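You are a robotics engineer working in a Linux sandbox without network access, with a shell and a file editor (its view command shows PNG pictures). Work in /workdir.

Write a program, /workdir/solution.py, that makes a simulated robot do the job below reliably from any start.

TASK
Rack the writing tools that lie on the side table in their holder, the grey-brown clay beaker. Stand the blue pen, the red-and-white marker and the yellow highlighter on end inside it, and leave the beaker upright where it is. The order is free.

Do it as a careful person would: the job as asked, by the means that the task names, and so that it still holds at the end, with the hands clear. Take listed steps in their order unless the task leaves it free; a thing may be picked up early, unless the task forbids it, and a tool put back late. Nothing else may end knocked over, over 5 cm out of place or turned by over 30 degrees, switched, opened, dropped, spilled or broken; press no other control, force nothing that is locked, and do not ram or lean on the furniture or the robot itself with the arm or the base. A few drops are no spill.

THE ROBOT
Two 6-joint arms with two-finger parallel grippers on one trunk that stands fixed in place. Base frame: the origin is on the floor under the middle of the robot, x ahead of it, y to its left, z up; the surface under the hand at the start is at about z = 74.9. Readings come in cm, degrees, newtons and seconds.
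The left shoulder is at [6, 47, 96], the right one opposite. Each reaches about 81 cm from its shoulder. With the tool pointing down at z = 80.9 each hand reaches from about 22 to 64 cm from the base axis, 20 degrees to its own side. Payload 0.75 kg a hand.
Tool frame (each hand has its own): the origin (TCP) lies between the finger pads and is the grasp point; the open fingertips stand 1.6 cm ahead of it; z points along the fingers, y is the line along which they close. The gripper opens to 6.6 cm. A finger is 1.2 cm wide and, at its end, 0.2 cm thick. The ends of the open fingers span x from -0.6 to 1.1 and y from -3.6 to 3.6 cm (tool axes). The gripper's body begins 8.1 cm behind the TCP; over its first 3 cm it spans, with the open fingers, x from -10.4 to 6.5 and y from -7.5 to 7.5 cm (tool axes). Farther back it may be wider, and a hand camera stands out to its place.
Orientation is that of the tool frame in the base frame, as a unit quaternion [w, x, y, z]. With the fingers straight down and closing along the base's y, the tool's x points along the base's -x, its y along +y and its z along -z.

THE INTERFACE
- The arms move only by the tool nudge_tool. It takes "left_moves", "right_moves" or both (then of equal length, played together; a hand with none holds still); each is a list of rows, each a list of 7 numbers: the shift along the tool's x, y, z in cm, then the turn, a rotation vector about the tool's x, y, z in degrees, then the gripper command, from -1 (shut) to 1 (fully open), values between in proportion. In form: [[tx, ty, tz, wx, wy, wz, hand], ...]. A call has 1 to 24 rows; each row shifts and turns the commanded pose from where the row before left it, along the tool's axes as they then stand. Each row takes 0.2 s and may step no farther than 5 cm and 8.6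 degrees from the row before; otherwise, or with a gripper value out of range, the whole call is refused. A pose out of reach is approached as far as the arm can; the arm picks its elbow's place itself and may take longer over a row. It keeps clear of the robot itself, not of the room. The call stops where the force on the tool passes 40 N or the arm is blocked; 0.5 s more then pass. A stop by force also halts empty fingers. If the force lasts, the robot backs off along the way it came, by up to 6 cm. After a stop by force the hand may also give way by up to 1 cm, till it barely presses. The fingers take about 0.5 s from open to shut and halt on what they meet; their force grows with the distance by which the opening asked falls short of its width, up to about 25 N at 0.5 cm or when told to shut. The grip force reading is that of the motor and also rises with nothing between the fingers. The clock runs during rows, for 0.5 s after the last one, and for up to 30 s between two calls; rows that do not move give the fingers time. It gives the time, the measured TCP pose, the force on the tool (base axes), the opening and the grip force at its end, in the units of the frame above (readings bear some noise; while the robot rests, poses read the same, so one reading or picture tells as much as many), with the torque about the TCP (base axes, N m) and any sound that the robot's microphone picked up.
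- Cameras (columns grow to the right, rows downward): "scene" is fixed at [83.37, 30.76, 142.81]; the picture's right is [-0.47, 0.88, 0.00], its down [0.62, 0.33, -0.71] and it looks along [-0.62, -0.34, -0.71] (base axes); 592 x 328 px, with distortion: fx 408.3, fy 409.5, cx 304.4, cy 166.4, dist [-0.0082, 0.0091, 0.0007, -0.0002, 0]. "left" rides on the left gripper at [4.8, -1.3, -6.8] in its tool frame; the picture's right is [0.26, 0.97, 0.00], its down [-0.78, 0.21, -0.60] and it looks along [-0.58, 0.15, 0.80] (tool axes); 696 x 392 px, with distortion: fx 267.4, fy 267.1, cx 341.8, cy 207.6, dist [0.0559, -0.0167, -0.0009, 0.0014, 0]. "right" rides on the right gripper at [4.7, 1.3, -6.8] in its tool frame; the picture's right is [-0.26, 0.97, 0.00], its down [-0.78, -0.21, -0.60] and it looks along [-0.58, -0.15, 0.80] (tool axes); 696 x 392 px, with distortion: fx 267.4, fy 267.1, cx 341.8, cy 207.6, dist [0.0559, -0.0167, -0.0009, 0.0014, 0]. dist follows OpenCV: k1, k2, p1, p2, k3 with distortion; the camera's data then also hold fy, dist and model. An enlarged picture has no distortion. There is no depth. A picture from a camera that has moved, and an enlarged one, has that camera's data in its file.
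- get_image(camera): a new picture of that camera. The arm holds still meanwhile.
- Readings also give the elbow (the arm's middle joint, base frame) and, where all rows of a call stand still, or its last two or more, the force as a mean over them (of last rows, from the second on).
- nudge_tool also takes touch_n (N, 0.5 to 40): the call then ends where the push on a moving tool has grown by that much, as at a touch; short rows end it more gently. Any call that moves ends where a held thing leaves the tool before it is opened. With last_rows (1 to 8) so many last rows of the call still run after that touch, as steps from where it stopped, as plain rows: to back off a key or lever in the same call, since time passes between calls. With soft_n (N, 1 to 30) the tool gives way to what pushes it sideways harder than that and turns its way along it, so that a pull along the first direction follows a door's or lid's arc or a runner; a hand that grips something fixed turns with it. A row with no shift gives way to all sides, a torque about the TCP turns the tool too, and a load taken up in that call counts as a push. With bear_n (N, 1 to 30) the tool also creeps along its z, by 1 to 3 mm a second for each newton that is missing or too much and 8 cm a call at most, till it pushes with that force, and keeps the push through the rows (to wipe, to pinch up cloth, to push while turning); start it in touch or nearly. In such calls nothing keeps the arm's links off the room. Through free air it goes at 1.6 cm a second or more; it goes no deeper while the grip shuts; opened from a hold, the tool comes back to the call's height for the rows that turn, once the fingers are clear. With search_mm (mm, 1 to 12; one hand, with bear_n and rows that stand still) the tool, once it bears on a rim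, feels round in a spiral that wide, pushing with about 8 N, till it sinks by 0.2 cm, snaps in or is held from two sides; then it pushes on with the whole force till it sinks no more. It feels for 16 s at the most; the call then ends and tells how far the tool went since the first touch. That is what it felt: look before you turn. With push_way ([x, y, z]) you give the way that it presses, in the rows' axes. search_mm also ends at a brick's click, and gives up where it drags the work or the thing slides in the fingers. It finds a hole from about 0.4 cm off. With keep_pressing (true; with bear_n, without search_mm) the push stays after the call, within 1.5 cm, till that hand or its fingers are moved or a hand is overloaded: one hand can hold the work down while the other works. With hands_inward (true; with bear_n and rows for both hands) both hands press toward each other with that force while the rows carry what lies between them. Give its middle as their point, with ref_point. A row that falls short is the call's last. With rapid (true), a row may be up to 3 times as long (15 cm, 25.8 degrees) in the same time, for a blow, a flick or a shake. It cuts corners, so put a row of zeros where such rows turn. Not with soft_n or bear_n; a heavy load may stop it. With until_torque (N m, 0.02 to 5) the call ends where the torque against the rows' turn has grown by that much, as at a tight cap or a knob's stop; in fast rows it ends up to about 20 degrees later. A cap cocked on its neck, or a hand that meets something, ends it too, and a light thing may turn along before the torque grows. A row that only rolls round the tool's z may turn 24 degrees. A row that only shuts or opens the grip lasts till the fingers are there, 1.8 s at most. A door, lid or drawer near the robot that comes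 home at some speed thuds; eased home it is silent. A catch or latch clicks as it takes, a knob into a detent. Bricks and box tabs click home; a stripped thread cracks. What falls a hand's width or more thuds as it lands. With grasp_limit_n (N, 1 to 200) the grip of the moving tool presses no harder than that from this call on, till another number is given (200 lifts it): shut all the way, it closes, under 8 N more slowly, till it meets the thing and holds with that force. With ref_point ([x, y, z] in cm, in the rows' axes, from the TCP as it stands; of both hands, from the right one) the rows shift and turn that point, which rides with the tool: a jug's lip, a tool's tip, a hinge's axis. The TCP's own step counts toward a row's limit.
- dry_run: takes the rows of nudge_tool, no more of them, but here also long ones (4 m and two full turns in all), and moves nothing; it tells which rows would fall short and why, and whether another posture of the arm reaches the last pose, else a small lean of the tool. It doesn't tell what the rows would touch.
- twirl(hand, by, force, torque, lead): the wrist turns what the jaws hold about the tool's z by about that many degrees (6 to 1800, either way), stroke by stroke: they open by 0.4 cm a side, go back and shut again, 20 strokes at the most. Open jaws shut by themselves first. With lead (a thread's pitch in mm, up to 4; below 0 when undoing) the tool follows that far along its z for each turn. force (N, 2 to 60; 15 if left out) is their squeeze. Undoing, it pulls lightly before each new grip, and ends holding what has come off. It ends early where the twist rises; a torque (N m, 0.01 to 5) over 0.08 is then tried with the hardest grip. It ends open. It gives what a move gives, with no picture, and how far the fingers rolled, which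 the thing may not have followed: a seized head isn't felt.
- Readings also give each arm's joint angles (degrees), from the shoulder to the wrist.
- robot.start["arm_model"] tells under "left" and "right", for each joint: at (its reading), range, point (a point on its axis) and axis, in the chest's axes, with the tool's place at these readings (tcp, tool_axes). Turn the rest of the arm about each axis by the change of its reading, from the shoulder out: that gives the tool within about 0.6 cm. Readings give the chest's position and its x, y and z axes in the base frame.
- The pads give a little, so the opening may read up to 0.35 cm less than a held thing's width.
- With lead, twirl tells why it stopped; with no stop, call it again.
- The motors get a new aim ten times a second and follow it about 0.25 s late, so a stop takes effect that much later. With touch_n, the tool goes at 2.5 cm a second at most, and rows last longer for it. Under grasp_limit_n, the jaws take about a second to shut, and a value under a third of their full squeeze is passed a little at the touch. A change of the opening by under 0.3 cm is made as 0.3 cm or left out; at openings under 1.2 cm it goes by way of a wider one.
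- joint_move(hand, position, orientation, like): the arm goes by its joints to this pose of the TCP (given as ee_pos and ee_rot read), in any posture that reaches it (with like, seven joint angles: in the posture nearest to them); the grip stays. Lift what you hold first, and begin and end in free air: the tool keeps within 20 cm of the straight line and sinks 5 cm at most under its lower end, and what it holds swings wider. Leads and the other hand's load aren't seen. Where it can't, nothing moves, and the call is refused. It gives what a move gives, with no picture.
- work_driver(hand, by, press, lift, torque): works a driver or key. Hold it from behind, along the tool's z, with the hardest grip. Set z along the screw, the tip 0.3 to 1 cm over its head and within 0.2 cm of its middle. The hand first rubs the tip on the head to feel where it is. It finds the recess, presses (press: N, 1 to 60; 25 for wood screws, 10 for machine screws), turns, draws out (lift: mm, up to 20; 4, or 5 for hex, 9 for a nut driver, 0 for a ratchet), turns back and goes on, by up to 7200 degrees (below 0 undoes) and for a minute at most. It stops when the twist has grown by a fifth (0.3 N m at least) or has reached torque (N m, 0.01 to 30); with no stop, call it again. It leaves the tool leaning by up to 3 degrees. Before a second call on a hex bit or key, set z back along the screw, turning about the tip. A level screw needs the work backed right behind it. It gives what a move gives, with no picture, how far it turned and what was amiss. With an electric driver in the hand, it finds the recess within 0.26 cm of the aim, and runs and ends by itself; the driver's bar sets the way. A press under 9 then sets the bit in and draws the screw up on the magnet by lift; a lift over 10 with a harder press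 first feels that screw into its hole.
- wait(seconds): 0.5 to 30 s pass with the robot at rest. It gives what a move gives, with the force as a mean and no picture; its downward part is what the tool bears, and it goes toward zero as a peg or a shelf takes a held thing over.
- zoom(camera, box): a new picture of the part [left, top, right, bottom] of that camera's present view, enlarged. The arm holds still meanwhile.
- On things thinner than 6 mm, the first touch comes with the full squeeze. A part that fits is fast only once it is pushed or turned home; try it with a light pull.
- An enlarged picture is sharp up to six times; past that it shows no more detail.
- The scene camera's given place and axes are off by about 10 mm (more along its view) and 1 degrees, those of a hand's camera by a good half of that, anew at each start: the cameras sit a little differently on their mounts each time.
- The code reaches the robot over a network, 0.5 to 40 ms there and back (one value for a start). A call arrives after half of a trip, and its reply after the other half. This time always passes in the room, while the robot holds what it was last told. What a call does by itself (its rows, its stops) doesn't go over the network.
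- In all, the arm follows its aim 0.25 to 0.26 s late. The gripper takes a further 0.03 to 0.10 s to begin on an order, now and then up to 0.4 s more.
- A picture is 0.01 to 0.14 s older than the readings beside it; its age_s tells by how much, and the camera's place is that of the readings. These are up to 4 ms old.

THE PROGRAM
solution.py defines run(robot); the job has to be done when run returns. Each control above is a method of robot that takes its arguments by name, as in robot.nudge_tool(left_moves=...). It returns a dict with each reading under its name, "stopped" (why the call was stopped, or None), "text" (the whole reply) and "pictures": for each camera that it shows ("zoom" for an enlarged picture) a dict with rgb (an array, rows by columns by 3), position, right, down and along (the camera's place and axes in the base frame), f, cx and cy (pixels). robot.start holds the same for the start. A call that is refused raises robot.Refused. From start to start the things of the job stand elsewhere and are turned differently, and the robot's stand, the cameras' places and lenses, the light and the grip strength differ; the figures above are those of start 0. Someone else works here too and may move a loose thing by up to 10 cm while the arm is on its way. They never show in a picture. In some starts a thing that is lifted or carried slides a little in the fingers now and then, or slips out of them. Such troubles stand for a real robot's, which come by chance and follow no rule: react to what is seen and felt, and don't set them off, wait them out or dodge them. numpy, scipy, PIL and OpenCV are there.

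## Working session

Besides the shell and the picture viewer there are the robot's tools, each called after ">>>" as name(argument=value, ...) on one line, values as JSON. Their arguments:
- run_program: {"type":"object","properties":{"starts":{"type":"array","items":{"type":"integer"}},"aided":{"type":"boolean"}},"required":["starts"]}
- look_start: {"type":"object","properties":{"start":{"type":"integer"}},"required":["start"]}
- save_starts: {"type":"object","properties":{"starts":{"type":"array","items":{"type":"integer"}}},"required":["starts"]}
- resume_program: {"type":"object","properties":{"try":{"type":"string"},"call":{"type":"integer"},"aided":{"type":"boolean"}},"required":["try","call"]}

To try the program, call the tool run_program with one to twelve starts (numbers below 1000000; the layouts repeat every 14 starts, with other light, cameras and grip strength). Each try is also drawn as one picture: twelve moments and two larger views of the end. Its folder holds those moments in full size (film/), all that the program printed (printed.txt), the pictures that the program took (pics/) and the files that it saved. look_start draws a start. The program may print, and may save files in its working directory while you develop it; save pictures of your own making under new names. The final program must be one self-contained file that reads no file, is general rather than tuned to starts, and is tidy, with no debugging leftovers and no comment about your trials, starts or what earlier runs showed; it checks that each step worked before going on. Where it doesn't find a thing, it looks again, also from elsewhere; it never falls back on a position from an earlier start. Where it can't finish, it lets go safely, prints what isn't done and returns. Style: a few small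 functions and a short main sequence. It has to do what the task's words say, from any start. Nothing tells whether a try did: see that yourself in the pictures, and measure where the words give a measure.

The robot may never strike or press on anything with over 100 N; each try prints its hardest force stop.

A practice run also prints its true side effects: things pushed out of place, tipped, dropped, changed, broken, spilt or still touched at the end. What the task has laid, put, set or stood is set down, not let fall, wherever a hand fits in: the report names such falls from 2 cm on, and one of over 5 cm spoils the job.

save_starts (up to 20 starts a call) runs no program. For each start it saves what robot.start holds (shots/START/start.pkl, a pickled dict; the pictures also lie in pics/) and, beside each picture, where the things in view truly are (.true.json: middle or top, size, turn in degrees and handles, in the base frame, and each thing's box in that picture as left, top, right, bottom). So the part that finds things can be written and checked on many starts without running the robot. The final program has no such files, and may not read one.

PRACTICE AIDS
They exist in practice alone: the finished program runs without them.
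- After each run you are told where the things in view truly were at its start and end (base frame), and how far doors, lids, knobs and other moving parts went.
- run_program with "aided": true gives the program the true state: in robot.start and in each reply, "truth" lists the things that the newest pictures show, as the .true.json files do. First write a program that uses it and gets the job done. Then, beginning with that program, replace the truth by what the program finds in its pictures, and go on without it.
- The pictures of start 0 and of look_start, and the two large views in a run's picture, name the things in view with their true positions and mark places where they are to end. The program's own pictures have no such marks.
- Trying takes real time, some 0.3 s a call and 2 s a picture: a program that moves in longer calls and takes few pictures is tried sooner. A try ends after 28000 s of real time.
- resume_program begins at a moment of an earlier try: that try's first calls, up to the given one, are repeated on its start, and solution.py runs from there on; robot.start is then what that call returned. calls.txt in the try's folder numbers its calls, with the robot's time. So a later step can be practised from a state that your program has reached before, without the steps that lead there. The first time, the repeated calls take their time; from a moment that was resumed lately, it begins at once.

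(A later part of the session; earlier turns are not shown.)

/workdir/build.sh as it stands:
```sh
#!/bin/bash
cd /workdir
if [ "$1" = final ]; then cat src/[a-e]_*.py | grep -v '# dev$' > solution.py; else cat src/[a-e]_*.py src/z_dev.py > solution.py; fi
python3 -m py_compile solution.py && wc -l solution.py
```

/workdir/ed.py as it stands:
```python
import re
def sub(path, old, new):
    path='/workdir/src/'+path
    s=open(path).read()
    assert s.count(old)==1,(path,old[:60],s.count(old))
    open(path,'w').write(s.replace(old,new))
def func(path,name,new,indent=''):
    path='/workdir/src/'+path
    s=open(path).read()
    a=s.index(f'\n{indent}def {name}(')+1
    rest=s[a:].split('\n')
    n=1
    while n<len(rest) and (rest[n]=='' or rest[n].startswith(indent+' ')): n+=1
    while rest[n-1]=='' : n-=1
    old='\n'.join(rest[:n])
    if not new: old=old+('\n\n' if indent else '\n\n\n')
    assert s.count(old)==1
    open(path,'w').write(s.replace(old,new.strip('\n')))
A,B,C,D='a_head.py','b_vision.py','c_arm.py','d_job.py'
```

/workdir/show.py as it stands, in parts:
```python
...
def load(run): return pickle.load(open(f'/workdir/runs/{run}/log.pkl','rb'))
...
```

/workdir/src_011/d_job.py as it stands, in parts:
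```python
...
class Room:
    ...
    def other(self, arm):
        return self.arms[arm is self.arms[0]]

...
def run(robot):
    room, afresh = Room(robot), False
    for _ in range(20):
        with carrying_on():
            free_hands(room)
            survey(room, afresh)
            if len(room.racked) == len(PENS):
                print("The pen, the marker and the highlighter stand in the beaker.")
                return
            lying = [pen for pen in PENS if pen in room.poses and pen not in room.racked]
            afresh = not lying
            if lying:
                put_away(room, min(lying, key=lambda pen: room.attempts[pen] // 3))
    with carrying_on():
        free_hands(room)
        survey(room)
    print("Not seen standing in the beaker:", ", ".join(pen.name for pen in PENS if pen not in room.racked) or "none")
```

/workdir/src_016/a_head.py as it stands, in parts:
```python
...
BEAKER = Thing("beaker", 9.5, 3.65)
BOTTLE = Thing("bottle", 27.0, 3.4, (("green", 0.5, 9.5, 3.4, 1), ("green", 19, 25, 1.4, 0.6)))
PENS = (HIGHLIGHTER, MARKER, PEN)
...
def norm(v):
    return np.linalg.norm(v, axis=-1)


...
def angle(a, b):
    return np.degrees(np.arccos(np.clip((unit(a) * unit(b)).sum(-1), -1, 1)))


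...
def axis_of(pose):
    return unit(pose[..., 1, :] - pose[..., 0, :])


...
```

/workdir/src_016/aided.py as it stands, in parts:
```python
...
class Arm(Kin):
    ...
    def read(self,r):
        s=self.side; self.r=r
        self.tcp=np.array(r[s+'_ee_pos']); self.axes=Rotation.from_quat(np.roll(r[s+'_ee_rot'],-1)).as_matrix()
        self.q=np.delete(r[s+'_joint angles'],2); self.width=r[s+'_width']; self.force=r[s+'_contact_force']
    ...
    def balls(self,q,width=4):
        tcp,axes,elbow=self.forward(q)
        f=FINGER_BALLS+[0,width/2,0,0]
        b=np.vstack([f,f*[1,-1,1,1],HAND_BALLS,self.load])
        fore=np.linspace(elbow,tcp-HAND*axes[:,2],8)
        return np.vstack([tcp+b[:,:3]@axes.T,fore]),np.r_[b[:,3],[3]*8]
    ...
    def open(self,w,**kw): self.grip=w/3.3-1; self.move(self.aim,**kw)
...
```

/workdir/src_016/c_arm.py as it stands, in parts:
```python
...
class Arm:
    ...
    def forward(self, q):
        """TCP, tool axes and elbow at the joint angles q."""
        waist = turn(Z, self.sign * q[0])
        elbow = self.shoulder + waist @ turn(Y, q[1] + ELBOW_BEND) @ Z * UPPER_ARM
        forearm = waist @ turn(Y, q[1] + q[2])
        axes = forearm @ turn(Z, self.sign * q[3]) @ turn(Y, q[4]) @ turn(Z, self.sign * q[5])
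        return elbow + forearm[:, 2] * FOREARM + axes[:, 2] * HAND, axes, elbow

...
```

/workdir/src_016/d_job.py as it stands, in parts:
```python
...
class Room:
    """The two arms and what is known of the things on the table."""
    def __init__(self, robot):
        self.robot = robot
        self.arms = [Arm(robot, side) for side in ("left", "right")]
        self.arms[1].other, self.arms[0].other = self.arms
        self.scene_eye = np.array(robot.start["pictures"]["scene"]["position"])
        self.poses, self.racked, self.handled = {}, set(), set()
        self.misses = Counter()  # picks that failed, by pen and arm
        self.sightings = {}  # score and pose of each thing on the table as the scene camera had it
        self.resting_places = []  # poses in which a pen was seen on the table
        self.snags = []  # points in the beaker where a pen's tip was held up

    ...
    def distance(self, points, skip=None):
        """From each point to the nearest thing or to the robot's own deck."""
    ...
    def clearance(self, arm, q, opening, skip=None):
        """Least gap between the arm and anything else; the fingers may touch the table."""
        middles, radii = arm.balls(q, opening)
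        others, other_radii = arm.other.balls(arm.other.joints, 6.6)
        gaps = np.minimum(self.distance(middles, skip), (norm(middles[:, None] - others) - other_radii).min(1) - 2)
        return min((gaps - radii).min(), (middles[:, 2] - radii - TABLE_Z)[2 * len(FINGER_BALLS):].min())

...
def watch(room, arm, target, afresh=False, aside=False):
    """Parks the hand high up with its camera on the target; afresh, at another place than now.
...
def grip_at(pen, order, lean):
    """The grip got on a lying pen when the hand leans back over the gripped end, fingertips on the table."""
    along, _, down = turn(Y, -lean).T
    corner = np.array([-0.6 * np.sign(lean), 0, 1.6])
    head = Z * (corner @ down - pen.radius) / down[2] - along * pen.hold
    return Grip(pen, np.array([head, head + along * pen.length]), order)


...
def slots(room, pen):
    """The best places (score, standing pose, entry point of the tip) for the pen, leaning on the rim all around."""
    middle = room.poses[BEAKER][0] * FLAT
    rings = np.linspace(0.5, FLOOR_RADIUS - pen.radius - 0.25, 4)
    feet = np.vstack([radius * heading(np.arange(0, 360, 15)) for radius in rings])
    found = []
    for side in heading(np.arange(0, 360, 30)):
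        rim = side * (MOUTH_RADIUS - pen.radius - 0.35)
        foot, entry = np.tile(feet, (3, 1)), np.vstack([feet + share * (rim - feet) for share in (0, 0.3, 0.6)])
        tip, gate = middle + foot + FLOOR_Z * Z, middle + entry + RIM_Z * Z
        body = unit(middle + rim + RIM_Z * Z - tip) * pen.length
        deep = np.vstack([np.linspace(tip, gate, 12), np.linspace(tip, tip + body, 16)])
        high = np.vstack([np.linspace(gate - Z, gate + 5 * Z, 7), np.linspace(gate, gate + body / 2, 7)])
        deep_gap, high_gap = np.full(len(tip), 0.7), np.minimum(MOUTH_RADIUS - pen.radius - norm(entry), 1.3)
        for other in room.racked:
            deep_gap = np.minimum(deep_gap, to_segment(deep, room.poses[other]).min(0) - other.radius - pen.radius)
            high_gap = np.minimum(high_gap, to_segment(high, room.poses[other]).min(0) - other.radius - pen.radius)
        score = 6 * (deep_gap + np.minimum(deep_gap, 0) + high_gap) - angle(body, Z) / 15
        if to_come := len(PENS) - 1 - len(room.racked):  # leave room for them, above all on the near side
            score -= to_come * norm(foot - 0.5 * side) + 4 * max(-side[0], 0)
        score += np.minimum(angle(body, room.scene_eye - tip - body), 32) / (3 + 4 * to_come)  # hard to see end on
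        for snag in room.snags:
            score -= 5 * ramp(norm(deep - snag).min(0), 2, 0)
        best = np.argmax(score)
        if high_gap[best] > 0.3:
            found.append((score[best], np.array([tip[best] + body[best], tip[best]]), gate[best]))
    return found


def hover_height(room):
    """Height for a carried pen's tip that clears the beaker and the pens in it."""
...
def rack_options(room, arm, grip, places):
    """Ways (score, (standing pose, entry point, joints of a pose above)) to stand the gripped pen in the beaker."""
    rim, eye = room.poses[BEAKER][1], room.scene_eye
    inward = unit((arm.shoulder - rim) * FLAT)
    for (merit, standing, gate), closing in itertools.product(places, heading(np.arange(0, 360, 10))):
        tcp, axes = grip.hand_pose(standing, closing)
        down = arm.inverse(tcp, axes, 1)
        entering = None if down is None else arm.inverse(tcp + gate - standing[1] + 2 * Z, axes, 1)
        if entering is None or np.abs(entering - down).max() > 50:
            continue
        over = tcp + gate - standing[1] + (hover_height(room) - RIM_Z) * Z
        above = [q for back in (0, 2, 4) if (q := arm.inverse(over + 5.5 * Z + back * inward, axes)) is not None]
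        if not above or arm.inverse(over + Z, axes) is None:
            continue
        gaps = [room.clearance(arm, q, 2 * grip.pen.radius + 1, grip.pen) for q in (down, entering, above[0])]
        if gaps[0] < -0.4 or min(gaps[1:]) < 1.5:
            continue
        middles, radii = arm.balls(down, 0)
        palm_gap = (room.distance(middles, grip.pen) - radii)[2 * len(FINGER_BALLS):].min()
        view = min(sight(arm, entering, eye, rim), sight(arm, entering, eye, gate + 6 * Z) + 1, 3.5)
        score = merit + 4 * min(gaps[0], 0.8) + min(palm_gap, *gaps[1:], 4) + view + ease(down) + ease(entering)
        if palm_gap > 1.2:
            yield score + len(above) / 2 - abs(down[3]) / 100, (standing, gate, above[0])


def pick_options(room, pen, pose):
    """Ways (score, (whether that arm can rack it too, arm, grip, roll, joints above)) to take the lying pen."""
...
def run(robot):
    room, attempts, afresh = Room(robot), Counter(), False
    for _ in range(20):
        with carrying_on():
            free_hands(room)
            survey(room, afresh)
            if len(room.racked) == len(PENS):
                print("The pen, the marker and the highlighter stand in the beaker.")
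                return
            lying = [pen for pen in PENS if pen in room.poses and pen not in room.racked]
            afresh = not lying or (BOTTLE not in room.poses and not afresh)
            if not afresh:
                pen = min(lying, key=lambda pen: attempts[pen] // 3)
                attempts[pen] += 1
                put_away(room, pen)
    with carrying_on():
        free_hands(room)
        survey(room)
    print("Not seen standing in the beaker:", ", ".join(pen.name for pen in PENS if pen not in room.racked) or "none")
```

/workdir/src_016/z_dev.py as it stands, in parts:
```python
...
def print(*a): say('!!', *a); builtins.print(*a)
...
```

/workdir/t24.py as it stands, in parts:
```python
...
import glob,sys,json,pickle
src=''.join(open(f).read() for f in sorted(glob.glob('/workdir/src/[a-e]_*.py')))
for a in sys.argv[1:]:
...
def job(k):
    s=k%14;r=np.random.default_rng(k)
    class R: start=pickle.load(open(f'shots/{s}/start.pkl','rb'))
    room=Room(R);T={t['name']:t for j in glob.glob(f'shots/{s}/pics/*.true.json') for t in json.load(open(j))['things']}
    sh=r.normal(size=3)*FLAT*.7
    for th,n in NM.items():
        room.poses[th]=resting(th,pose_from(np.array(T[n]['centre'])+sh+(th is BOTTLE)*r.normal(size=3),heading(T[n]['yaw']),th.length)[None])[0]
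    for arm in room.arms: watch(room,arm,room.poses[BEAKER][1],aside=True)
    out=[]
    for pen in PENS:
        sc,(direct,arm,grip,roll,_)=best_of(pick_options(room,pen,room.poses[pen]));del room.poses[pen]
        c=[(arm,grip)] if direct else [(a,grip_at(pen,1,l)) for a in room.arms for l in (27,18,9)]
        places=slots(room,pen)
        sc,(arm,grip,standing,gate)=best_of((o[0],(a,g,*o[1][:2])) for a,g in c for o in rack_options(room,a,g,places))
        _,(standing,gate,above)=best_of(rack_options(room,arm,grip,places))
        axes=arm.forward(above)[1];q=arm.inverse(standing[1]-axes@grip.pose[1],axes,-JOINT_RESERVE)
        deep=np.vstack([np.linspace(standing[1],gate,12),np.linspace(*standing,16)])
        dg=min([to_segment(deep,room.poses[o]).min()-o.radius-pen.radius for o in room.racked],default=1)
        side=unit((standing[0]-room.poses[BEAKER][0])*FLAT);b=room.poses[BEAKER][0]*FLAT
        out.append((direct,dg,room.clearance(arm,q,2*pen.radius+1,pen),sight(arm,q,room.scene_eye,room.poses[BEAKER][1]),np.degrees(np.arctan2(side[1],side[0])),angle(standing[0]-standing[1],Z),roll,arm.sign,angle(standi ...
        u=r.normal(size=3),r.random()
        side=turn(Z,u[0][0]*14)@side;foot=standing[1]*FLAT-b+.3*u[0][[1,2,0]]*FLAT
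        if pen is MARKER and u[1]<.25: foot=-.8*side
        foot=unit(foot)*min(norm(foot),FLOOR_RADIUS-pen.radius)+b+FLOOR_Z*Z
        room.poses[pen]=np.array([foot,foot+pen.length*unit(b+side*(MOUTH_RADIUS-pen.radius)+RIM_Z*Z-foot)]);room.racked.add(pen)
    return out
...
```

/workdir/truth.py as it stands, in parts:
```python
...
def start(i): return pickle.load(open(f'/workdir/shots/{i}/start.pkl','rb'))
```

View /workdir/pics/a.png

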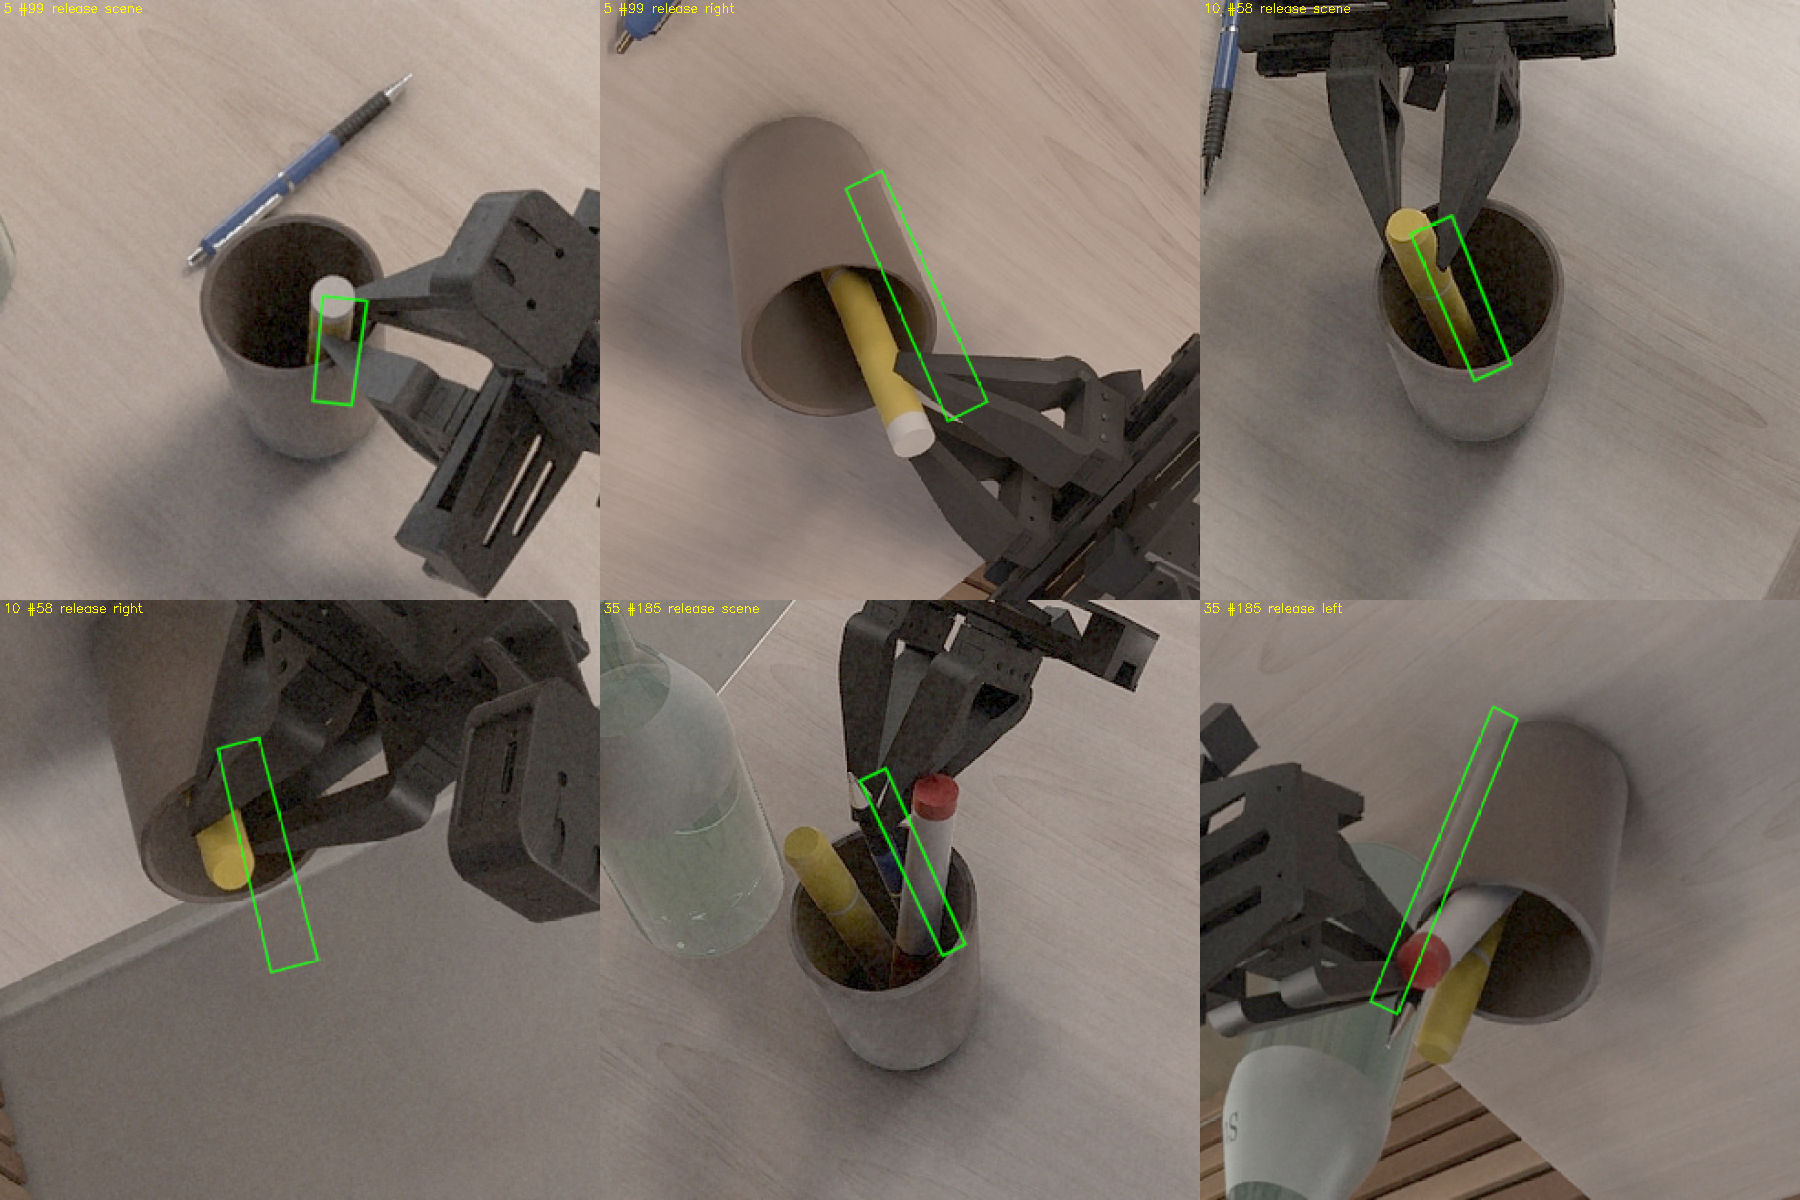

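>>> run_program(starts=[36,37,38,39,40,41,42,43,44,45,46,47], aided=true)

```text
start 36: the program ran to its end; ended at 222 s after 330 calls; force stops 0; side effects: none; picture: runs/017_start36/film.png
truly, at the start (base frame, cm): pen middle [45.7, -24.9, 75.4], turned 144.0 degrees; clay beaker middle [47.1, 2.3, 79.6], turned -180.0 degrees; marker pen middle [34.7, 5.6, 75.8], turned -84.0 degrees; highlighter middle [45.0, 13.3, 75.7], turned -173.0 degrees; lid middle [62.7, -22.2, 101.2], turned -20.0 degrees
truly, at the end (base frame, cm): pen middle [47.1, 3.5, 81.7], turned 65.0 degrees; clay beaker middle [47.1, 2.2, 79.6], turned -180.0 degrees; marker pen middle [47.5, 0.8, 82.3], turned -2.0 degrees; highlighter middle [48.3, 3.5, 81.7], turned 35.0 degrees; lid middle [62.7, -22.2, 101.2], turned -20.0 degrees
The pen, the marker and the highlighter stand in the beaker.

start 37: the program ran to its end; ended at 217 s after 330 calls; force stops 0; side effects: none; picture: runs/017_start37/film.png
truly, at the start (base frame, cm): pen middle [52.7, -17.1, 75.4], turned 94.0 degrees; clay beaker middle [62.8, -3.4, 79.6], turned -31.0 degrees; marker pen middle [35.8, -8.7, 75.8], turned -14.0 degrees; highlighter middle [52.9, 8.9, 75.7], turned 60.0 degrees; lid middle [60.9, -24.9, 101.2], turned -20.0 degrees; glass water bottle middle [60.9, -24.9, 88.3], turned -20.0 degrees
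truly, at the end (base frame, cm): pen middle [60.3, -3.2, 82.6], turned 170.0 degrees; clay beaker middle [62.8, -3.4, 79.6], turned -31.0 degrees; marker pen middle [62.8, -5.0, 82.3], turned -3.0 degrees; highlighter middle [62.5, -1.7, 81.6], turned 95.0 degrees; lid middle [60.9, -24.9, 101.2], turned -20.0 degrees; glass water bottle middle [60.9, -24.9, 88.3], turned -20.0 degrees
The pen, the marker and the highlighter stand in the beaker.

start 38: the program ran to its end; ended at 245 s after 331 calls; force stops 0; side effects: none; picture: runs/017_start38/film.png
truly, at the start (base frame, cm): pen middle [42.8, -3.1, 75.4], turned 29.0 degrees; clay beaker middle [49.3, 15.1, 79.6], turned 104.0 degrees; marker pen middle [31.1, 2.0, 75.8], turned -67.0 degrees; highlighter middle [40.2, 25.0, 75.7], turned 170.0 degrees; lid middle [55.9, -5.7, 101.2], turned -20.0 degrees; glass water bottle middle [55.9, -5.7, 88.3], turned -20.0 degrees
truly, at the end (base frame, cm): pen middle [47.8, 13.7, 82.3], turned 78.0 degrees; clay beaker middle [49.3, 15.1, 79.6], turned 104.0 degrees; marker pen middle [49.4, 13.2, 82.4], turned 106.0 degrees; highlighter middle [49.7, 17.0, 81.7], turned 94.0 degrees; lid middle [55.9, -5.7, 101.2], turned -20.0 degrees; glass water bottle middle [55.9, -5.7, 88.3], turned -20.0 degrees
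The pen, the marker and the highlighter stand in the beaker.

start 39: the program ran to its end; ended at 243 s after 324 calls; force stops 0; side effects: none; picture: runs/017_start39/film.png
truly, at the start (base frame, cm): pen middle [45.5, -8.2, 75.4], turned 18.0 degrees; clay beaker middle [46.1, 0.2, 79.6], turned 176.0 degrees; marker pen middle [32.5, 4.7, 75.8], turned -39.0 degrees; highlighter middle [41.7, 17.6, 75.7], turned 24.0 degrees; lid middle [60.9, -23.7, 101.2], turned -20.0 degrees; glass water bottle middle [60.9, -23.7, 88.3], turned -20.0 degrees
truly, at the end (base frame, cm): pen middle [43.7, 0.8, 82.6], turned -23.0 degrees; clay beaker middle [46.1, 0.2, 79.6], turned 176.0 degrees; marker pen middle [46.4, -1.9, 82.3], turned -98.0 degrees; highlighter middle [46.1, 2.0, 81.7], turned 91.0 degrees; lid middle [60.9, -23.7, 101.2], turned -20.0 degrees
The pen, the marker and the highlighter stand in the beaker.

start 40: the program ran to its end; ended at 221 s after 327 calls; force stops 0; side effects: none; picture: runs/017_start40/film.png
truly, at the start (base frame, cm): pen middle [39.9, -6.9, 75.4], turned 71.0 degrees; clay beaker middle [43.7, 10.5, 79.6], turned 136.0 degrees; marker pen middle [25.3, 8.7, 75.8], turned -70.0 degrees; highlighter middle [36.9, 22.4, 75.7], turned -135.0 degrees; lid middle [55.9, -5.4, 101.2], turned -20.0 degrees; glass water bottle middle [55.9, -5.4, 88.3], turned -20.0 degrees
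truly, at the end (base frame, cm): pen middle [43.2, 9.2, 81.9], turned 119.0 degrees; clay beaker middle [43.7, 10.5, 79.6], turned 136.0 degrees; marker pen middle [43.9, 12.0, 82.3], turned 36.0 degrees; highlighter middle [44.7, 9.1, 81.6], turned 118.0 degrees; lid middle [55.9, -5.4, 101.2], turned -20.0 degrees; glass water bottle middle [55.9, -5.4, 88.3], turned -20.0 degrees
The pen, the marker and the highlighter stand in the beaker.

start 41: the program ran to its end; ended at 236 s after 328 calls; force stops 0; side effects: none; picture: runs/017_start41/film.png
truly, at the start (base frame, cm): pen middle [47.0, -12.5, 75.4], turned 1.0 degrees; clay beaker middle [44.1, 3.0, 79.6], turned 177.0 degrees; marker pen middle [31.1, -2.5, 75.8], turned -99.0 degrees; highlighter middle [43.3, 14.5, 75.7], turned 1.0 degrees; lid middle [60.9, -13.9, 101.2], turned -20.0 degrees; glass water bottle middle [60.9, -13.9, 88.3], turned -20.0 degrees
truly, at the end (base frame, cm): pen middle [41.5, 3.4, 82.6], turned -22.0 degrees; clay beaker middle [44.1, 3.0, 79.6], turned 177.0 degrees; marker pen middle [44.2, 1.7, 82.3], turned 8.0 degrees; highlighter middle [45.0, 4.6, 81.7], turned -122.0 degrees; lid middle [60.9, -13.9, 101.2], turned -20.0 degrees
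The pen, the marker and the highlighter stand in the beaker.

start 42: the program ran to its end; ended at 263 s after 363 calls; force stops 0; side effects: none; picture: runs/017_start42/film.png
truly, at the start (base frame, cm): pen middle [40.5, -8.5, 75.4], turned -173.0 degrees; clay beaker middle [54.2, 8.2, 79.6], turned 111.0 degrees; marker pen middle [36.6, 3.2, 75.8], turned -66.0 degrees; highlighter middle [40.4, 16.3, 75.7], turned 11.0 degrees; lid middle [60.9, -13.2, 101.2], turned -20.0 degrees; glass water bottle middle [60.9, -13.2, 88.3], turned -20.0 degrees
truly, at the end (base frame, cm): pen middle [54.1, 9.6, 81.9], turned 56.0 degrees; clay beaker middle [54.2, 8.2, 79.6], turned 111.0 degrees; marker pen middle [54.5, 7.1, 82.3], turned -6.0 degrees; highlighter middle [55.3, 9.5, 81.6], turned 24.0 degrees; lid middle [60.9, -13.2, 101.2], turned -20.0 degrees; glass water bottle middle [60.9, -13.2, 88.3], turned -20.0 degrees
Setback: the highlighter slipped out.
The pen, the marker and the highlighter stand in the beaker.

start 43: the program ran to its end; ended at 381 s after 576 calls; force stops 0; side effects: none; picture: runs/017_start43/film.png
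truly, at the start (base frame, cm): pen middle [50.1, -12.8, 75.4], turned 18.0 degrees; clay beaker middle [54.9, 6.0, 79.6], turned 99.0 degrees; marker pen middle [33.6, -13.5, 75.8], turned -15.0 degrees; highlighter middle [42.3, 12.3, 75.7], turned 44.0 degrees; lid middle [56.1, -22.2, 101.2], turned -20.0 degrees; glass water bottle middle [56.1, -22.2, 88.3], turned -20.0 degrees
truly, at the end (base frame, cm): pen middle [53.1, 4.2, 82.6], turned -100.0 degrees; clay beaker middle [54.9, 6.0, 79.6], turned 99.0 degrees; marker pen middle [53.8, 6.9, 82.0], turned -173.0 degrees; highlighter middle [55.0, 4.6, 81.6], turned 103.0 degrees; lid middle [56.1, -22.2, 101.2], turned -20.0 degrees; glass water bottle middle [56.1, -22.2, 88.3], turned -20.0 degrees
Setback: the pen met something on its way into the beaker.
Setback: the pen met something on its way into the beaker.
Setback: no way into the beaker for the pen.
Setback: the pen met something on its way into the beaker.
The pen, the marker and the highlighter stand in the beaker.

start 44: the program ran to its end; ended at 223 s after 341 calls; force stops 0; side effects: none; picture: runs/017_start44/film.png
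truly, at the start (base frame, cm): pen middle [48.5, -18.4, 75.4], turned -74.0 degrees; clay beaker middle [49.6, 4.5, 79.6], turned 125.0 degrees; marker pen middle [40.0, -2.5, 75.8], turned -98.0 degrees; highlighter middle [62.4, 13.9, 75.7], turned -5.0 degrees; lid middle [69.5, -12.2, 101.2], turned -20.0 degrees; glass water bottle middle [69.5, -12.2, 88.3], turned -20.0 degrees
truly, at the end (base frame, cm): pen middle [47.5, 5.6, 82.5], turned 91.0 degrees; clay beaker middle [49.6, 4.5, 79.6], turned 125.0 degrees; marker pen middle [48.8, 5.7, 82.3], turned 8.0 degrees; highlighter middle [49.5, 3.8, 81.7], turned -11.0 degrees; lid middle [69.5, -12.2, 101.2], turned -20.0 degrees
The pen, the marker and the highlighter stand in the beaker.

start 45: the program ran to its end; ended at 251 s after 327 calls; force stops 0; side effects: none; picture: runs/017_start45/film.png
truly, at the start (base frame, cm): pen middle [45.5, -11.0, 75.4], turned 53.0 degrees; clay beaker middle [49.6, 18.5, 79.6], turned -64.0 degrees; marker pen middle [43.4, 4.4, 75.8], turned -47.0 degrees; highlighter middle [35.7, 17.2, 75.7], turned -35.0 degrees; lid middle [65.9, -8.5, 101.2], turned -20.0 degrees
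truly, at the end (base frame, cm): pen middle [49.9, 18.4, 82.1], turned -124.0 degrees; clay beaker middle [49.6, 18.5, 79.6], turned -64.0 degrees; marker pen middle [49.7, 19.8, 82.0], turned -132.0 degrees; highlighter middle [51.3, 18.3, 81.6], turned -21.0 degrees; lid middle [65.9, -8.5, 101.2], turned -20.0 degrees; glass water bottle middle [65.9, -8.5, 88.3], turned -20.0 degrees
The pen, the marker and the highlighter stand in the beaker.

start 46: the program ran to its end; ended at 236 s after 332 calls; force stops 0; side effects: none; picture: runs/017_start46/film.png
truly, at the start (base frame, cm): pen middle [44.4, -28.3, 75.4], turned 63.0 degrees; clay beaker middle [62.7, -1.5, 79.6], turned 69.0 degrees; marker pen middle [35.6, 1.8, 75.8], turned -16.0 degrees; highlighter middle [33.1, 12.1, 75.7], turned -152.0 degrees; lid middle [65.2, -22.2, 101.2], turned -20.0 degrees
truly, at the end (base frame, cm): pen middle [61.8, -3.7, 82.3], turned -60.0 degrees; clay beaker middle [62.7, -1.5, 79.6], turned 69.0 degrees; marker pen middle [62.8, -2.9, 82.3], turned 10.0 degrees; highlighter middle [61.7, 0.1, 81.7], turned -69.0 degrees; lid middle [65.2, -22.2, 101.2], turned -20.0 degrees; glass water bottle middle [65.2, -22.2, 88.3], turned -20.0 degrees
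The pen, the marker and the highlighter stand in the beaker.

start 47: the program ran to its end; ended at 222 s after 320 calls; force stops 0; side effects: none; picture: runs/017_start47/film.png
truly, at the start (base frame, cm): pen middle [50.2, -14.1, 75.4], turned 180.0 degrees; clay beaker middle [57.7, -5.5, 79.6], turned 147.0 degrees; marker pen middle [31.2, -11.9, 75.8], turned -92.0 degrees; highlighter middle [52.1, 10.8, 75.7], turned -15.0 degrees; lid middle [65.2, -22.2, 101.2], turned -20.0 degrees
truly, at the end (base frame, cm): pen middle [56.1, -3.9, 82.4], turned 85.0 degrees; clay beaker middle [57.7, -5.5, 79.6], turned 147.0 degrees; marker pen middle [57.0, -6.4, 81.9], turned -163.0 degrees; highlighter middle [57.4, -3.7, 81.6], turned -93.0 degrees; lid middle [65.2, -22.2, 101.2], turned -20.0 degrees; glass water bottle middle [65.2, -22.2, 88.3], turned -20.0 degrees
The pen, the marker and the highlighter stand in the beaker.
```

```bash
cd /workdir && grep -H '!!' runs/017_*/out.txt | grep -v 'stand in' | cut -c1-160; grep -E ' rack |bottom|racked|Setback|== pick|lay down' runs/017_start43/out.txt | cut -c1-210; echo; grep -E ' rack |bottom|Setback|== pick|lay down' runs/016_start1/out.txt | cut -c1-200
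```

```text
runs/017_start42/out.txt:   43 !! TEXT stopped in row 1 (left hand): the held thing left the tool; the commanded pose is now the measured one
runs/017_start42/out.txt:   43 !! Setback: the highlighter slipped out.
runs/017_start43/out.txt:  204 !! Setback: the pen met something on its way into the beaker.
runs/017_start43/out.txt:  230 !! Setback: the pen met something on its way into the beaker.
runs/017_start43/out.txt:  233 !! Setback: no way into the beaker for the pen.
runs/017_start43/out.txt:  274 !! Setback: the pen met something on its way into the beaker.
runs/017_start45/out.txt:   66 !! TRUE moved clay beaker [50.00,18.60,79.80] 4
runs/017_start45/out.txt:   67 !! TRUE moved clay beaker [49.60,18.50,79.60] 0
   16 == pick highlighter left order 1 lean 27.00 roll 0 True 32.12
   40  rack highlighter [[0.0,-2.7,12.7],[0.0,-0.5,0.7]] gate [0.0,-0.5,9.5] above [55.5,40.6,60.2,-65.4,59.1,75.3]
   66   bottom [[0.1,0.1,0.2],[0.1,0.0,0.2]]
   81   #65 racked highlighter [scene,left,right] support [0.58,0.58,0.22] rel [[-0.1,-2.8,12.9],[-0.3,-0.5,0.9]] TRUE-err [-0.3,0.6,0.2] REL-err [-0.1,0.0,0.2] foot 75.50
   81 == pick marker right order -1 lean 9.00 roll 0 True 24.20
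  105  rack marker [[-1.5,2.0,14.1],[0.0,1.2,0.7]] gate [0.0,1.2,9.5] above [57.0,43.6,61.2,-106.6,29.2,105.3]
  132   bottom [[0.1,0.0,0.2],[-0.1,-0.1,0.2]]
  146   #120 racked highlighter [scene,left,right] support [0.54,0.26,0.23] rel [[0.0,-2.8,12.9],[-0.2,-0.6,0.9]] TRUE-err [-0.3,0.8,0.1] REL-err [0.0,0.1,0.1] foot 75.50
  146   #124 racked marker [scene,left,right] support [0.53,0.53,0.55] rel [[0.0,0.8,0.9],[-3.3,0.4,14.0]] TRUE-err [-0.4,0.7,0.0] REL-err [-0.1,0.0,0.0] foot 75.50
  146 == pick pen right order 1 lean 27.00 roll -8 True 19.68
  173  rack pen [[-4.2,0.0,13.7],[1.5,0.0,0.7]] gate [1.5,0.0,9.5] above [56.4,35.2,73.9,-113.8,25.2,105.0]
  204   bottom [[0.0,0.2,4.9],[0.2,0.6,5.0]]
  204 !! Setback: the pen met something on its way into the beaker.
  207   #172 racked highlighter [scene,left] support [0.43,0.33] rel [[-0.1,-2.6,13.0],[0.0,-0.9,0.9]] TRUE-err [0.0,1.2,0.1] REL-err [0.1,0.1,0.1] foot 75.50
  207   #175 racked marker [scene,left] support [0.54,0.51] rel [[0.7,0.7,0.9],[-3.6,0.1,13.7]] TRUE-err [-0.3,1.2,0.2] REL-err [-0.2,0.1,0.2] foot 75.50
  207  rack pen [[-3.6,-1.0,14.1],[0.0,1.9,0.7]] gate [0.0,1.9,9.5] above [60.7,41.1,66.4,-101.8,39.6,114.2]
  230   bottom [[-0.3,0.2,4.4],[0.0,0.5,4.5]]
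  230 !! Setback: the pen met something on its way into the beaker.
  233   #218 racked highlighter [scene,left] support [0.46,0.33] rel [[0.0,-2.7,13.0],[0.0,-0.9,0.9]] TRUE-err [0.1,1.8,0.1] REL-err [0.1,0.0,0.1] foot 75.50
  233   #221 racked marker [scene,left] support [0.24,0.55] rel [[1.4,0.7,0.9],[-3.5,-1.4,13.3]] TRUE-err [-0.1,1.7,0.1] REL-err [0.0,0.0,0.1] foot 75.30
  233 !! Setback: no way into the beaker for the pen.
  238   #236 racked highlighter [scene,left] support [0.45,0.33] rel [[-0.1,-2.8,12.9],[0.1,-0.8,0.9]] TRUE-err [0.6,2.3,0.1] REL-err [0.1,0.0,0.1] foot 75.50
  238   #239 racked marker [scene,left] support [0.49,0.55] rel [[1.4,0.9,0.9],[-3.5,-1.5,13.3]] TRUE-err [0.4,2.3,0.1] REL-err [-0.1,0.0,0.1] foot 75.30
  238  rack pen [[-1.0,-3.6,14.1],[1.9,0.0,0.7]] gate [1.9,0.0,9.5] above [38.2,39.1,72.6,116.9,33.7,-128.7]
  274   bottom [[0.2,0.2,3.2],[0.4,0.5,3.3]]
  274 !! Setback: the pen met something on its way into the beaker.
  278   #277 racked highlighter [scene,left] support [0.45,0.30] rel [[0.0,-2.7,12.8],[-0.3,0.1,0.9]] TRUE-err [-0.1,1.4,0.1] REL-err [0.1,0.1,0.1] foot 75.50
  278   #280 racked marker [scene,left] support [0.53,0.52] rel [[1.1,1.0,0.9],[-3.6,0.8,13.6]] TRUE-err [-0.3,1.3,0.1] REL-err [-0.1,0.0,0.1] foot 75.40
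  278  lay down [[47.3,-8.0,75.4],[39.0,3.6,75.4]] -16
  313   #296 racked highlighter [scene,left,right] support [0.57,0.29,0.23] rel [[0.1,-3.0,12.7],[-0.6,0.2,0.9]] TRUE-err [-0.3,0.9,0.1] REL-err [0.0,0.0,0.1] foot 75.50
  313   #300 racked marker [scene,left,right] support [0.53,0.51,0.54] rel [[1.1,1.0,0.9],[-3.6,0.8,13.6]] TRUE-err [-0.5,0.9,0.1] REL-err [-0.2,0.0,0.1] foot 75.40
  313   #304 racked pen [scene,left,right] support [0.05,0.01,0.02] rel [[1.4,1.7,0.9],[-4.6,0.2,13.7]] TRUE-err [11.4,11.7,6.8] REL-err [11.7,10.8,6.8] foot 74.70
  313 == pick pen right order -1 lean 9.00 roll 8 True 26.70
  336  rack pen [[-2.3,-1.3,14.9],[-1.7,-1.0,0.7]] gate [-1.9,-1.1,9.5] above [40.1,35.9,72.5,108.3,31.1,-116.8]
  363   bottom [[0.1,0.0,0.1],[0.1,0.0,0.1]]
  376   #353 racked highlighter [scene,left,right] support [0.55,0.34,0.25] rel [[0.7,-2.9,12.6],[-0.6,0.2,0.9]] TRUE-err [-0.5,0.7,0.1] REL-err [0.0,0.0,0.1] foot 75.40
  376   #357 racked marker [scene,left,right] support [0.53,0.52,0.53] rel [[1.1,1.0,0.9],[-3.5,0.9,13.6]] TRUE-err [-0.6,0.8,0.1] REL-err [-0.1,0.1,0.1] foot 75.40
  376   #361 racked pen [scene,left,right] support [0.28,0.06,-0.00] rel [[-2.1,0.1,0.9],[-1.8,-3.1,14.7]] TRUE-err [-0.7,1.0,0.1] REL-err [-0.2,0.3,0.1] foot 75.50

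   15 == pick highlighter left order 1 lean 27.00 roll 0 True 32.12
   40  rack highlighter [[0.0,-2.7,12.7],[0.0,-0.5,0.7]] gate [0.0,-0.5,9.5] above [57.2,40.6,60.2,-65.5,60.6,76.1]
   67   bottom [[-0.1,0.2,0.2],[-0.1,0.0,0.1]]
   82 == pick marker right order -1 lean 18.00 roll 8 True 22.85
  106  rack marker [[-2.1,2.2,13.7],[1.3,0.8,0.7]] gate [0.6,1.1,9.5] above [59.3,42.5,62.4,-98.9,33.4,92.9]
  133   bottom [[-0.1,0.0,0.0],[0.0,-0.1,0.1]]
  146 == pick pen right order 1 lean 27.00 roll -8 True 21.47
  172  rack pen [[-4.2,0.0,13.7],[1.5,0.0,0.7]] gate [1.5,0.0,9.5] above [56.7,34.1,77.3,-117.6,26.5,109.3]
  205   bottom [[-0.1,0.1,4.1],[0.2,0.4,4.2]]
  205 !! Setback: the pen met something on its way into the beaker.
  209  rack pen [[-2.2,-1.6,14.9],[-1.9,-0.5,0.7]] gate [-2.0,-0.9,9.5] above [55.6,34.2,67.0,-64.0,26.0,72.6]
  235   bottom [[0.1,0.1,0.3],[0.0,0.1,0.3]]
```

```bash
cd /workdir && cat > t26.py <<'E'
"""t26.py run idx : list rack options for the state of the last survey before log idx"""
import glob,sys,json,pickle
src=''.join(open(f).read() for f in sorted(glob.glob('/workdir/src/[a-e]_*.py')))
for a in sys.argv[3:]:
    o,n=a.split('=>');assert src.count(o)==1,o;src=src.replace(o,n)
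exec(src)
def note(*a,**k):pass
def say(*a):pass
def travel(room,arm,q): arm.joints=q;arm.tcp,arm.axes,_=arm.forward(q)
run_,idx=sys.argv[1],int(sys.argv[2]);s=int(run_.split('start')[1])%14
class R: start=pickle.load(open(f'shots/{s}/start.pkl','rb'))
room=Room(R);TH={t.name:t for t in (*PENS,BEAKER,BOTTLE)}
for e in pickle.load(open(f'runs/{run_}/log.pkl','rb'))[:idx]:
    if e['tag']=='pose': room.poses[TH[e['thing']]]=e['pose']
room.racked={p for p in PENS if room.poses[p][:,2].max()>80}
for arm in room.arms: watch(room,arm,room.poses[BEAKER][1],aside=True)
pen=[p for p in PENS if p not in room.racked][0];b=room.poses[BEAKER][0]
for sc,(d,arm,g,roll,_) in pick_options(room,pen,room.poses[pen]): print(round(sc,1),d,arm.side,g.order,round(90-angle(axis_of(g.pose),Z)),roll)
places=slots(room,pen)
for p in places:
    print(round(p[0],1),(p[1]-b)[:,:2].round(1).tolist(),(p[2]-b)[:2].round(1),[f"{a.side[0]}{l}:{max(o[0] for o in os):.0f}" for a in room.arms for l in (36,27,18,9,1) if (os:=list(rack_options(room,a,grip_at(pen,1,l),[p])))])
E
python3 t26.py 017_start43 136; python3 t26.py 017_start43 80
```

```text
19.7 True right 1 27 -8
16.4 True right 1 18 -16
-12.2 False right 1 9 -16
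-16.5 False right 1 1 -16
19.1 [[2.7, 0.0], [1.9, 0.0]] [1.9 0. ] ['l36:26', 'l27:26', 'l18:26', 'l9:25', 'l1:23']
16.5 [[2.2, 1.6], [1.9, 0.5]] [1.9 0.5] ['l36:25', 'l27:25', 'l18:24', 'l9:23', 'l1:21']
16.3 [[0.8, 3.2], [1.9, 0.0]] [1.7 0.6] ['l36:25', 'l27:25', 'l18:24', 'l9:22', 'l1:20']
18.9 [[-1.0, 3.6], [1.9, 0.0]] [1.4 0.7] ['l36:29', 'l27:28', 'l18:27', 'l9:25']
17.7 [[-2.7, 2.9], [1.9, 0.5]] [0.9 1. ] ['l36:27', 'l27:26', 'l18:25', 'l9:24']
8.2 [[-3.6, 1.2], [0.7, 1.3]] [0.7 1.3] ['l36:16', 'l27:15', 'l18:14', 'l9:13', 'l1:13']
5.4 [[-4.2, 0.0], [1.5, 0.0]] [1.5 0. ] ['l36:12', 'l27:12', 'r36:12', 'r27:12', 'r18:11']
1.6 [[-0.4, -4.2], [0.7, 1.3]] [0.7 1.3] ['r36:8', 'r27:8', 'r18:6']
15.3 [[1.2, -3.6], [1.3, 0.7]] [1.3 0.7] []
19.4 [[2.2, -1.6], [1.9, -0.5]] [ 1.9 -0.5] ['l36:24', 'l27:24', 'l18:23', 'l9:22', 'l1:20']
11.9 True left 1 1 -24
-13.8 False right 1 1 -8
16.3 True right -1 27 16
24.0 True right -1 18 8
24.2 True right -1 9 0
-7.9 False right -1 1 0
10.7 [[3.1, -0.7], [-0.4, 1.5]] [0.3 1. ] ['l36:16', 'l27:16', 'l18:16', 'l9:15', 'l1:15']
10.3 [[2.2, 0.8], [0.8, 1.3]] [0.8 1.3] ['l36:20', 'l27:18', 'l18:19', 'l9:18', 'l1:16']
10.2 [[1.1, 2.0], [0.8, 1.3]] [0.8 1.3] ['l36:21', 'l27:21', 'l18:20', 'l9:19', 'l1:17']
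10.3 [[-0.2, 2.3], [0.4, 1.5]] [0.4 1.5] ['l36:22', 'l27:21', 'l18:21', 'l9:20', 'l1:18', 'r27:14', 'r18:15', 'r9:14']
8.5 [[-1.5, 2.0], [0.0, 1.2]] [0.  1.2] ['l36:20', 'l27:20', 'l18:20', 'l9:18', 'l1:16', 'r36:14', 'r27:18', 'r18:19', 'r9:17']
7.6 [[-3.0, 1.0], [1.1, 1.1]] [0.2 1.1] ['l36:19', 'l27:19', 'l18:17', 'l9:15', 'l1:13', 'r36:18', 'r27:18', 'r18:17']
6.7 [[-3.1, -0.7], [0.4, 1.5]] [-0.3  1. ] ['l36:17', 'l27:17', 'l18:16', 'l9:15', 'l1:13', 'r36:17', 'r27:16', 'r18:15']
4.8 [[-2.2, -2.1], [-0.8, 1.3]] [-1.1  0.6] ['l36:15', 'l27:15', 'l18:15', 'l9:14', 'l1:13', 'r36:13', 'r27:13', 'r18:12']
-3.4 [[-1.2, -3.0], [-0.6, 1.0]] [-0.6  1. ] ['l36:6', 'l27:6', 'l18:6', 'l9:5', 'l1:4', 'r36:4', 'r27:4', 'r18:4', 'r9:2']
-12.2 [[0.5, -3.4], [-1.1, 1.1]] [-1.1  1.1] ['l36:-5', 'l27:-4', 'l18:-5', 'l9:-5', 'l1:-6', 'r36:-6', 'r27:-6', 'r18:-5', 'r9:-6']
1.8 [[1.2, -3.0], [0.6, 1.0]] [0.6 1. ] ['l18:4', 'l9:5', 'r18:7', 'r9:5']
10.5 [[2.2, -2.1], [0.8, 1.3]] [1.1 0.6] []
```

```bash
cd /workdir && cat > e9.py <<'E'
from ed import *
sub(D,'''        """Least gap between the arm and anything else; the fingers may touch the table."""
        middles, radii = arm.balls(q, opening)
        others, other_radii = arm.other.balls(arm.other.joints, 6.6)
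        gaps = np.minimum(self.distance(middles, skip), (norm(middles[:, None] - others) - other_radii).min(1) - 2)
''','''        """Least gap from the arm to all but the skipped pen and its carrier; the fingers may touch the table."""
        middles, radii = arm.balls(q, opening)
        gaps = self.distance(middles, skip)
        if not arm.other.grip or arm.other.grip.pen is not skip:
            others, other_radii = arm.other.balls(arm.other.joints, 6.6)
            gaps = np.minimum(gaps, (norm(middles[:, None] - others) - other_radii).min(1) - 2)
''')
sub(D,'''        self.misses = Counter()''','''        self.attempts = Counter()  # by pen
        self.misses = Counter()''')
sub(D,'''for the pen, leaning on the rim all around."""''','''for the pen, leaning on the rim all around.

    Places where it has to push another pen aside are left out as long as an arm can reach a clear one.
    """''')
sub(D,'''    found = []
    for side in''','''    found, clear = [], []
    for side in''')
sub(D,'''gate[best]))
    return found
''','''gate[best]))
            if deep_gap[best] > -0.15 * (1 + room.attempts[pen]):
                clear.append(found[-1])
    return clear if any(any(rack_options(room, arm, grip_at(pen, 1, 18), clear)) for arm in room.arms) else found
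''')
sub(D,'''        gaps = [room.clearance(arm, q, 2 * grip.pen.radius + 1, grip.pen) for q in (down, entering, above[0])]
        if gaps[0] < -0.4 or min(gaps[1:]) < 1.5:
            continue
''','''        gaps = [room.clearance(arm, q, 2 * grip.pen.radius + 1, grip.pen)
                for q in (down, (2 * down + entering) / 3, entering, above[0])]
        low_gap, high_gap = min(gaps[:2]), min(gaps[2:])
        if low_gap < -0.4 or high_gap < 1.5:
            continue
''')
sub(D,"4 * min(gaps[0], 0.8) + min(palm_gap, *gaps[1:], 4)","4 * min(low_gap, 0.8) + min(palm_gap, high_gap, 4)")
sub(D,"room, attempts, afresh = Room(robot), Counter(), False","room, afresh = Room(robot), False")
sub(D,'''attempts[pen] // 3)
                attempts[pen] += 1
''','''room.attempts[pen] // 3)
                room.attempts[pen] += 1
''')
E
python3 e9.py; sed -i 's/^        sc,(direct,arm,grip,roll,_)=/        room.attempts[pen]=1;sc,(direct,arm,grip,roll,_)=/' t24.py; python3 t26.py 017_start43 136 | head -5; time python3 t24.py | grep -E '\*|indirect|FAIL|^1 '
```

```text
-7.4 False right 1 27 -8
-9.5 False right 1 18 -16
-12.2 False right 1 9 -16
-16.5 False right 1 1 -16
19.1 [[2.7, 0.0], [1.9, 0.0]] [1.9 0. ] ['l36:26', 'l27:26', 'l18:26', 'l9:25', 'l1:23']
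1 L -90/10 R 127/ 7 -0.0  0.3 R-144/ 5  0.4  0.0 | L -90/10 R 124/ 6  0.4  0.7 R-138/ 8  0.8  1.0 | L -90/10 R 125/ 4  0.2  0.7 R-108/ 8  0.1 -0.2
highlighter indirect 0 deep [1. 1. 1. 1.] finger [0.12 0.33 0.33 0.39] hidden 7 roll 5.0 tilt 10.2
marker indirect 0 deep [-0.07  0.01  0.1   0.19] finger [0.27 0.51 0.69 1.09] hidden 39 roll 7.3 tilt 7.8
pen indirect 0 deep [0.01 0.27 0.42 0.51] finger [-0.15  0.31  0.76  1.09] hidden 0 roll 4.0 tilt 7.7
real	2m31.109s
user	4m57.947s
sys	0m0.118s
```

```bash
cd /workdir && ./build.sh
```

```text
1168 solution.py
```

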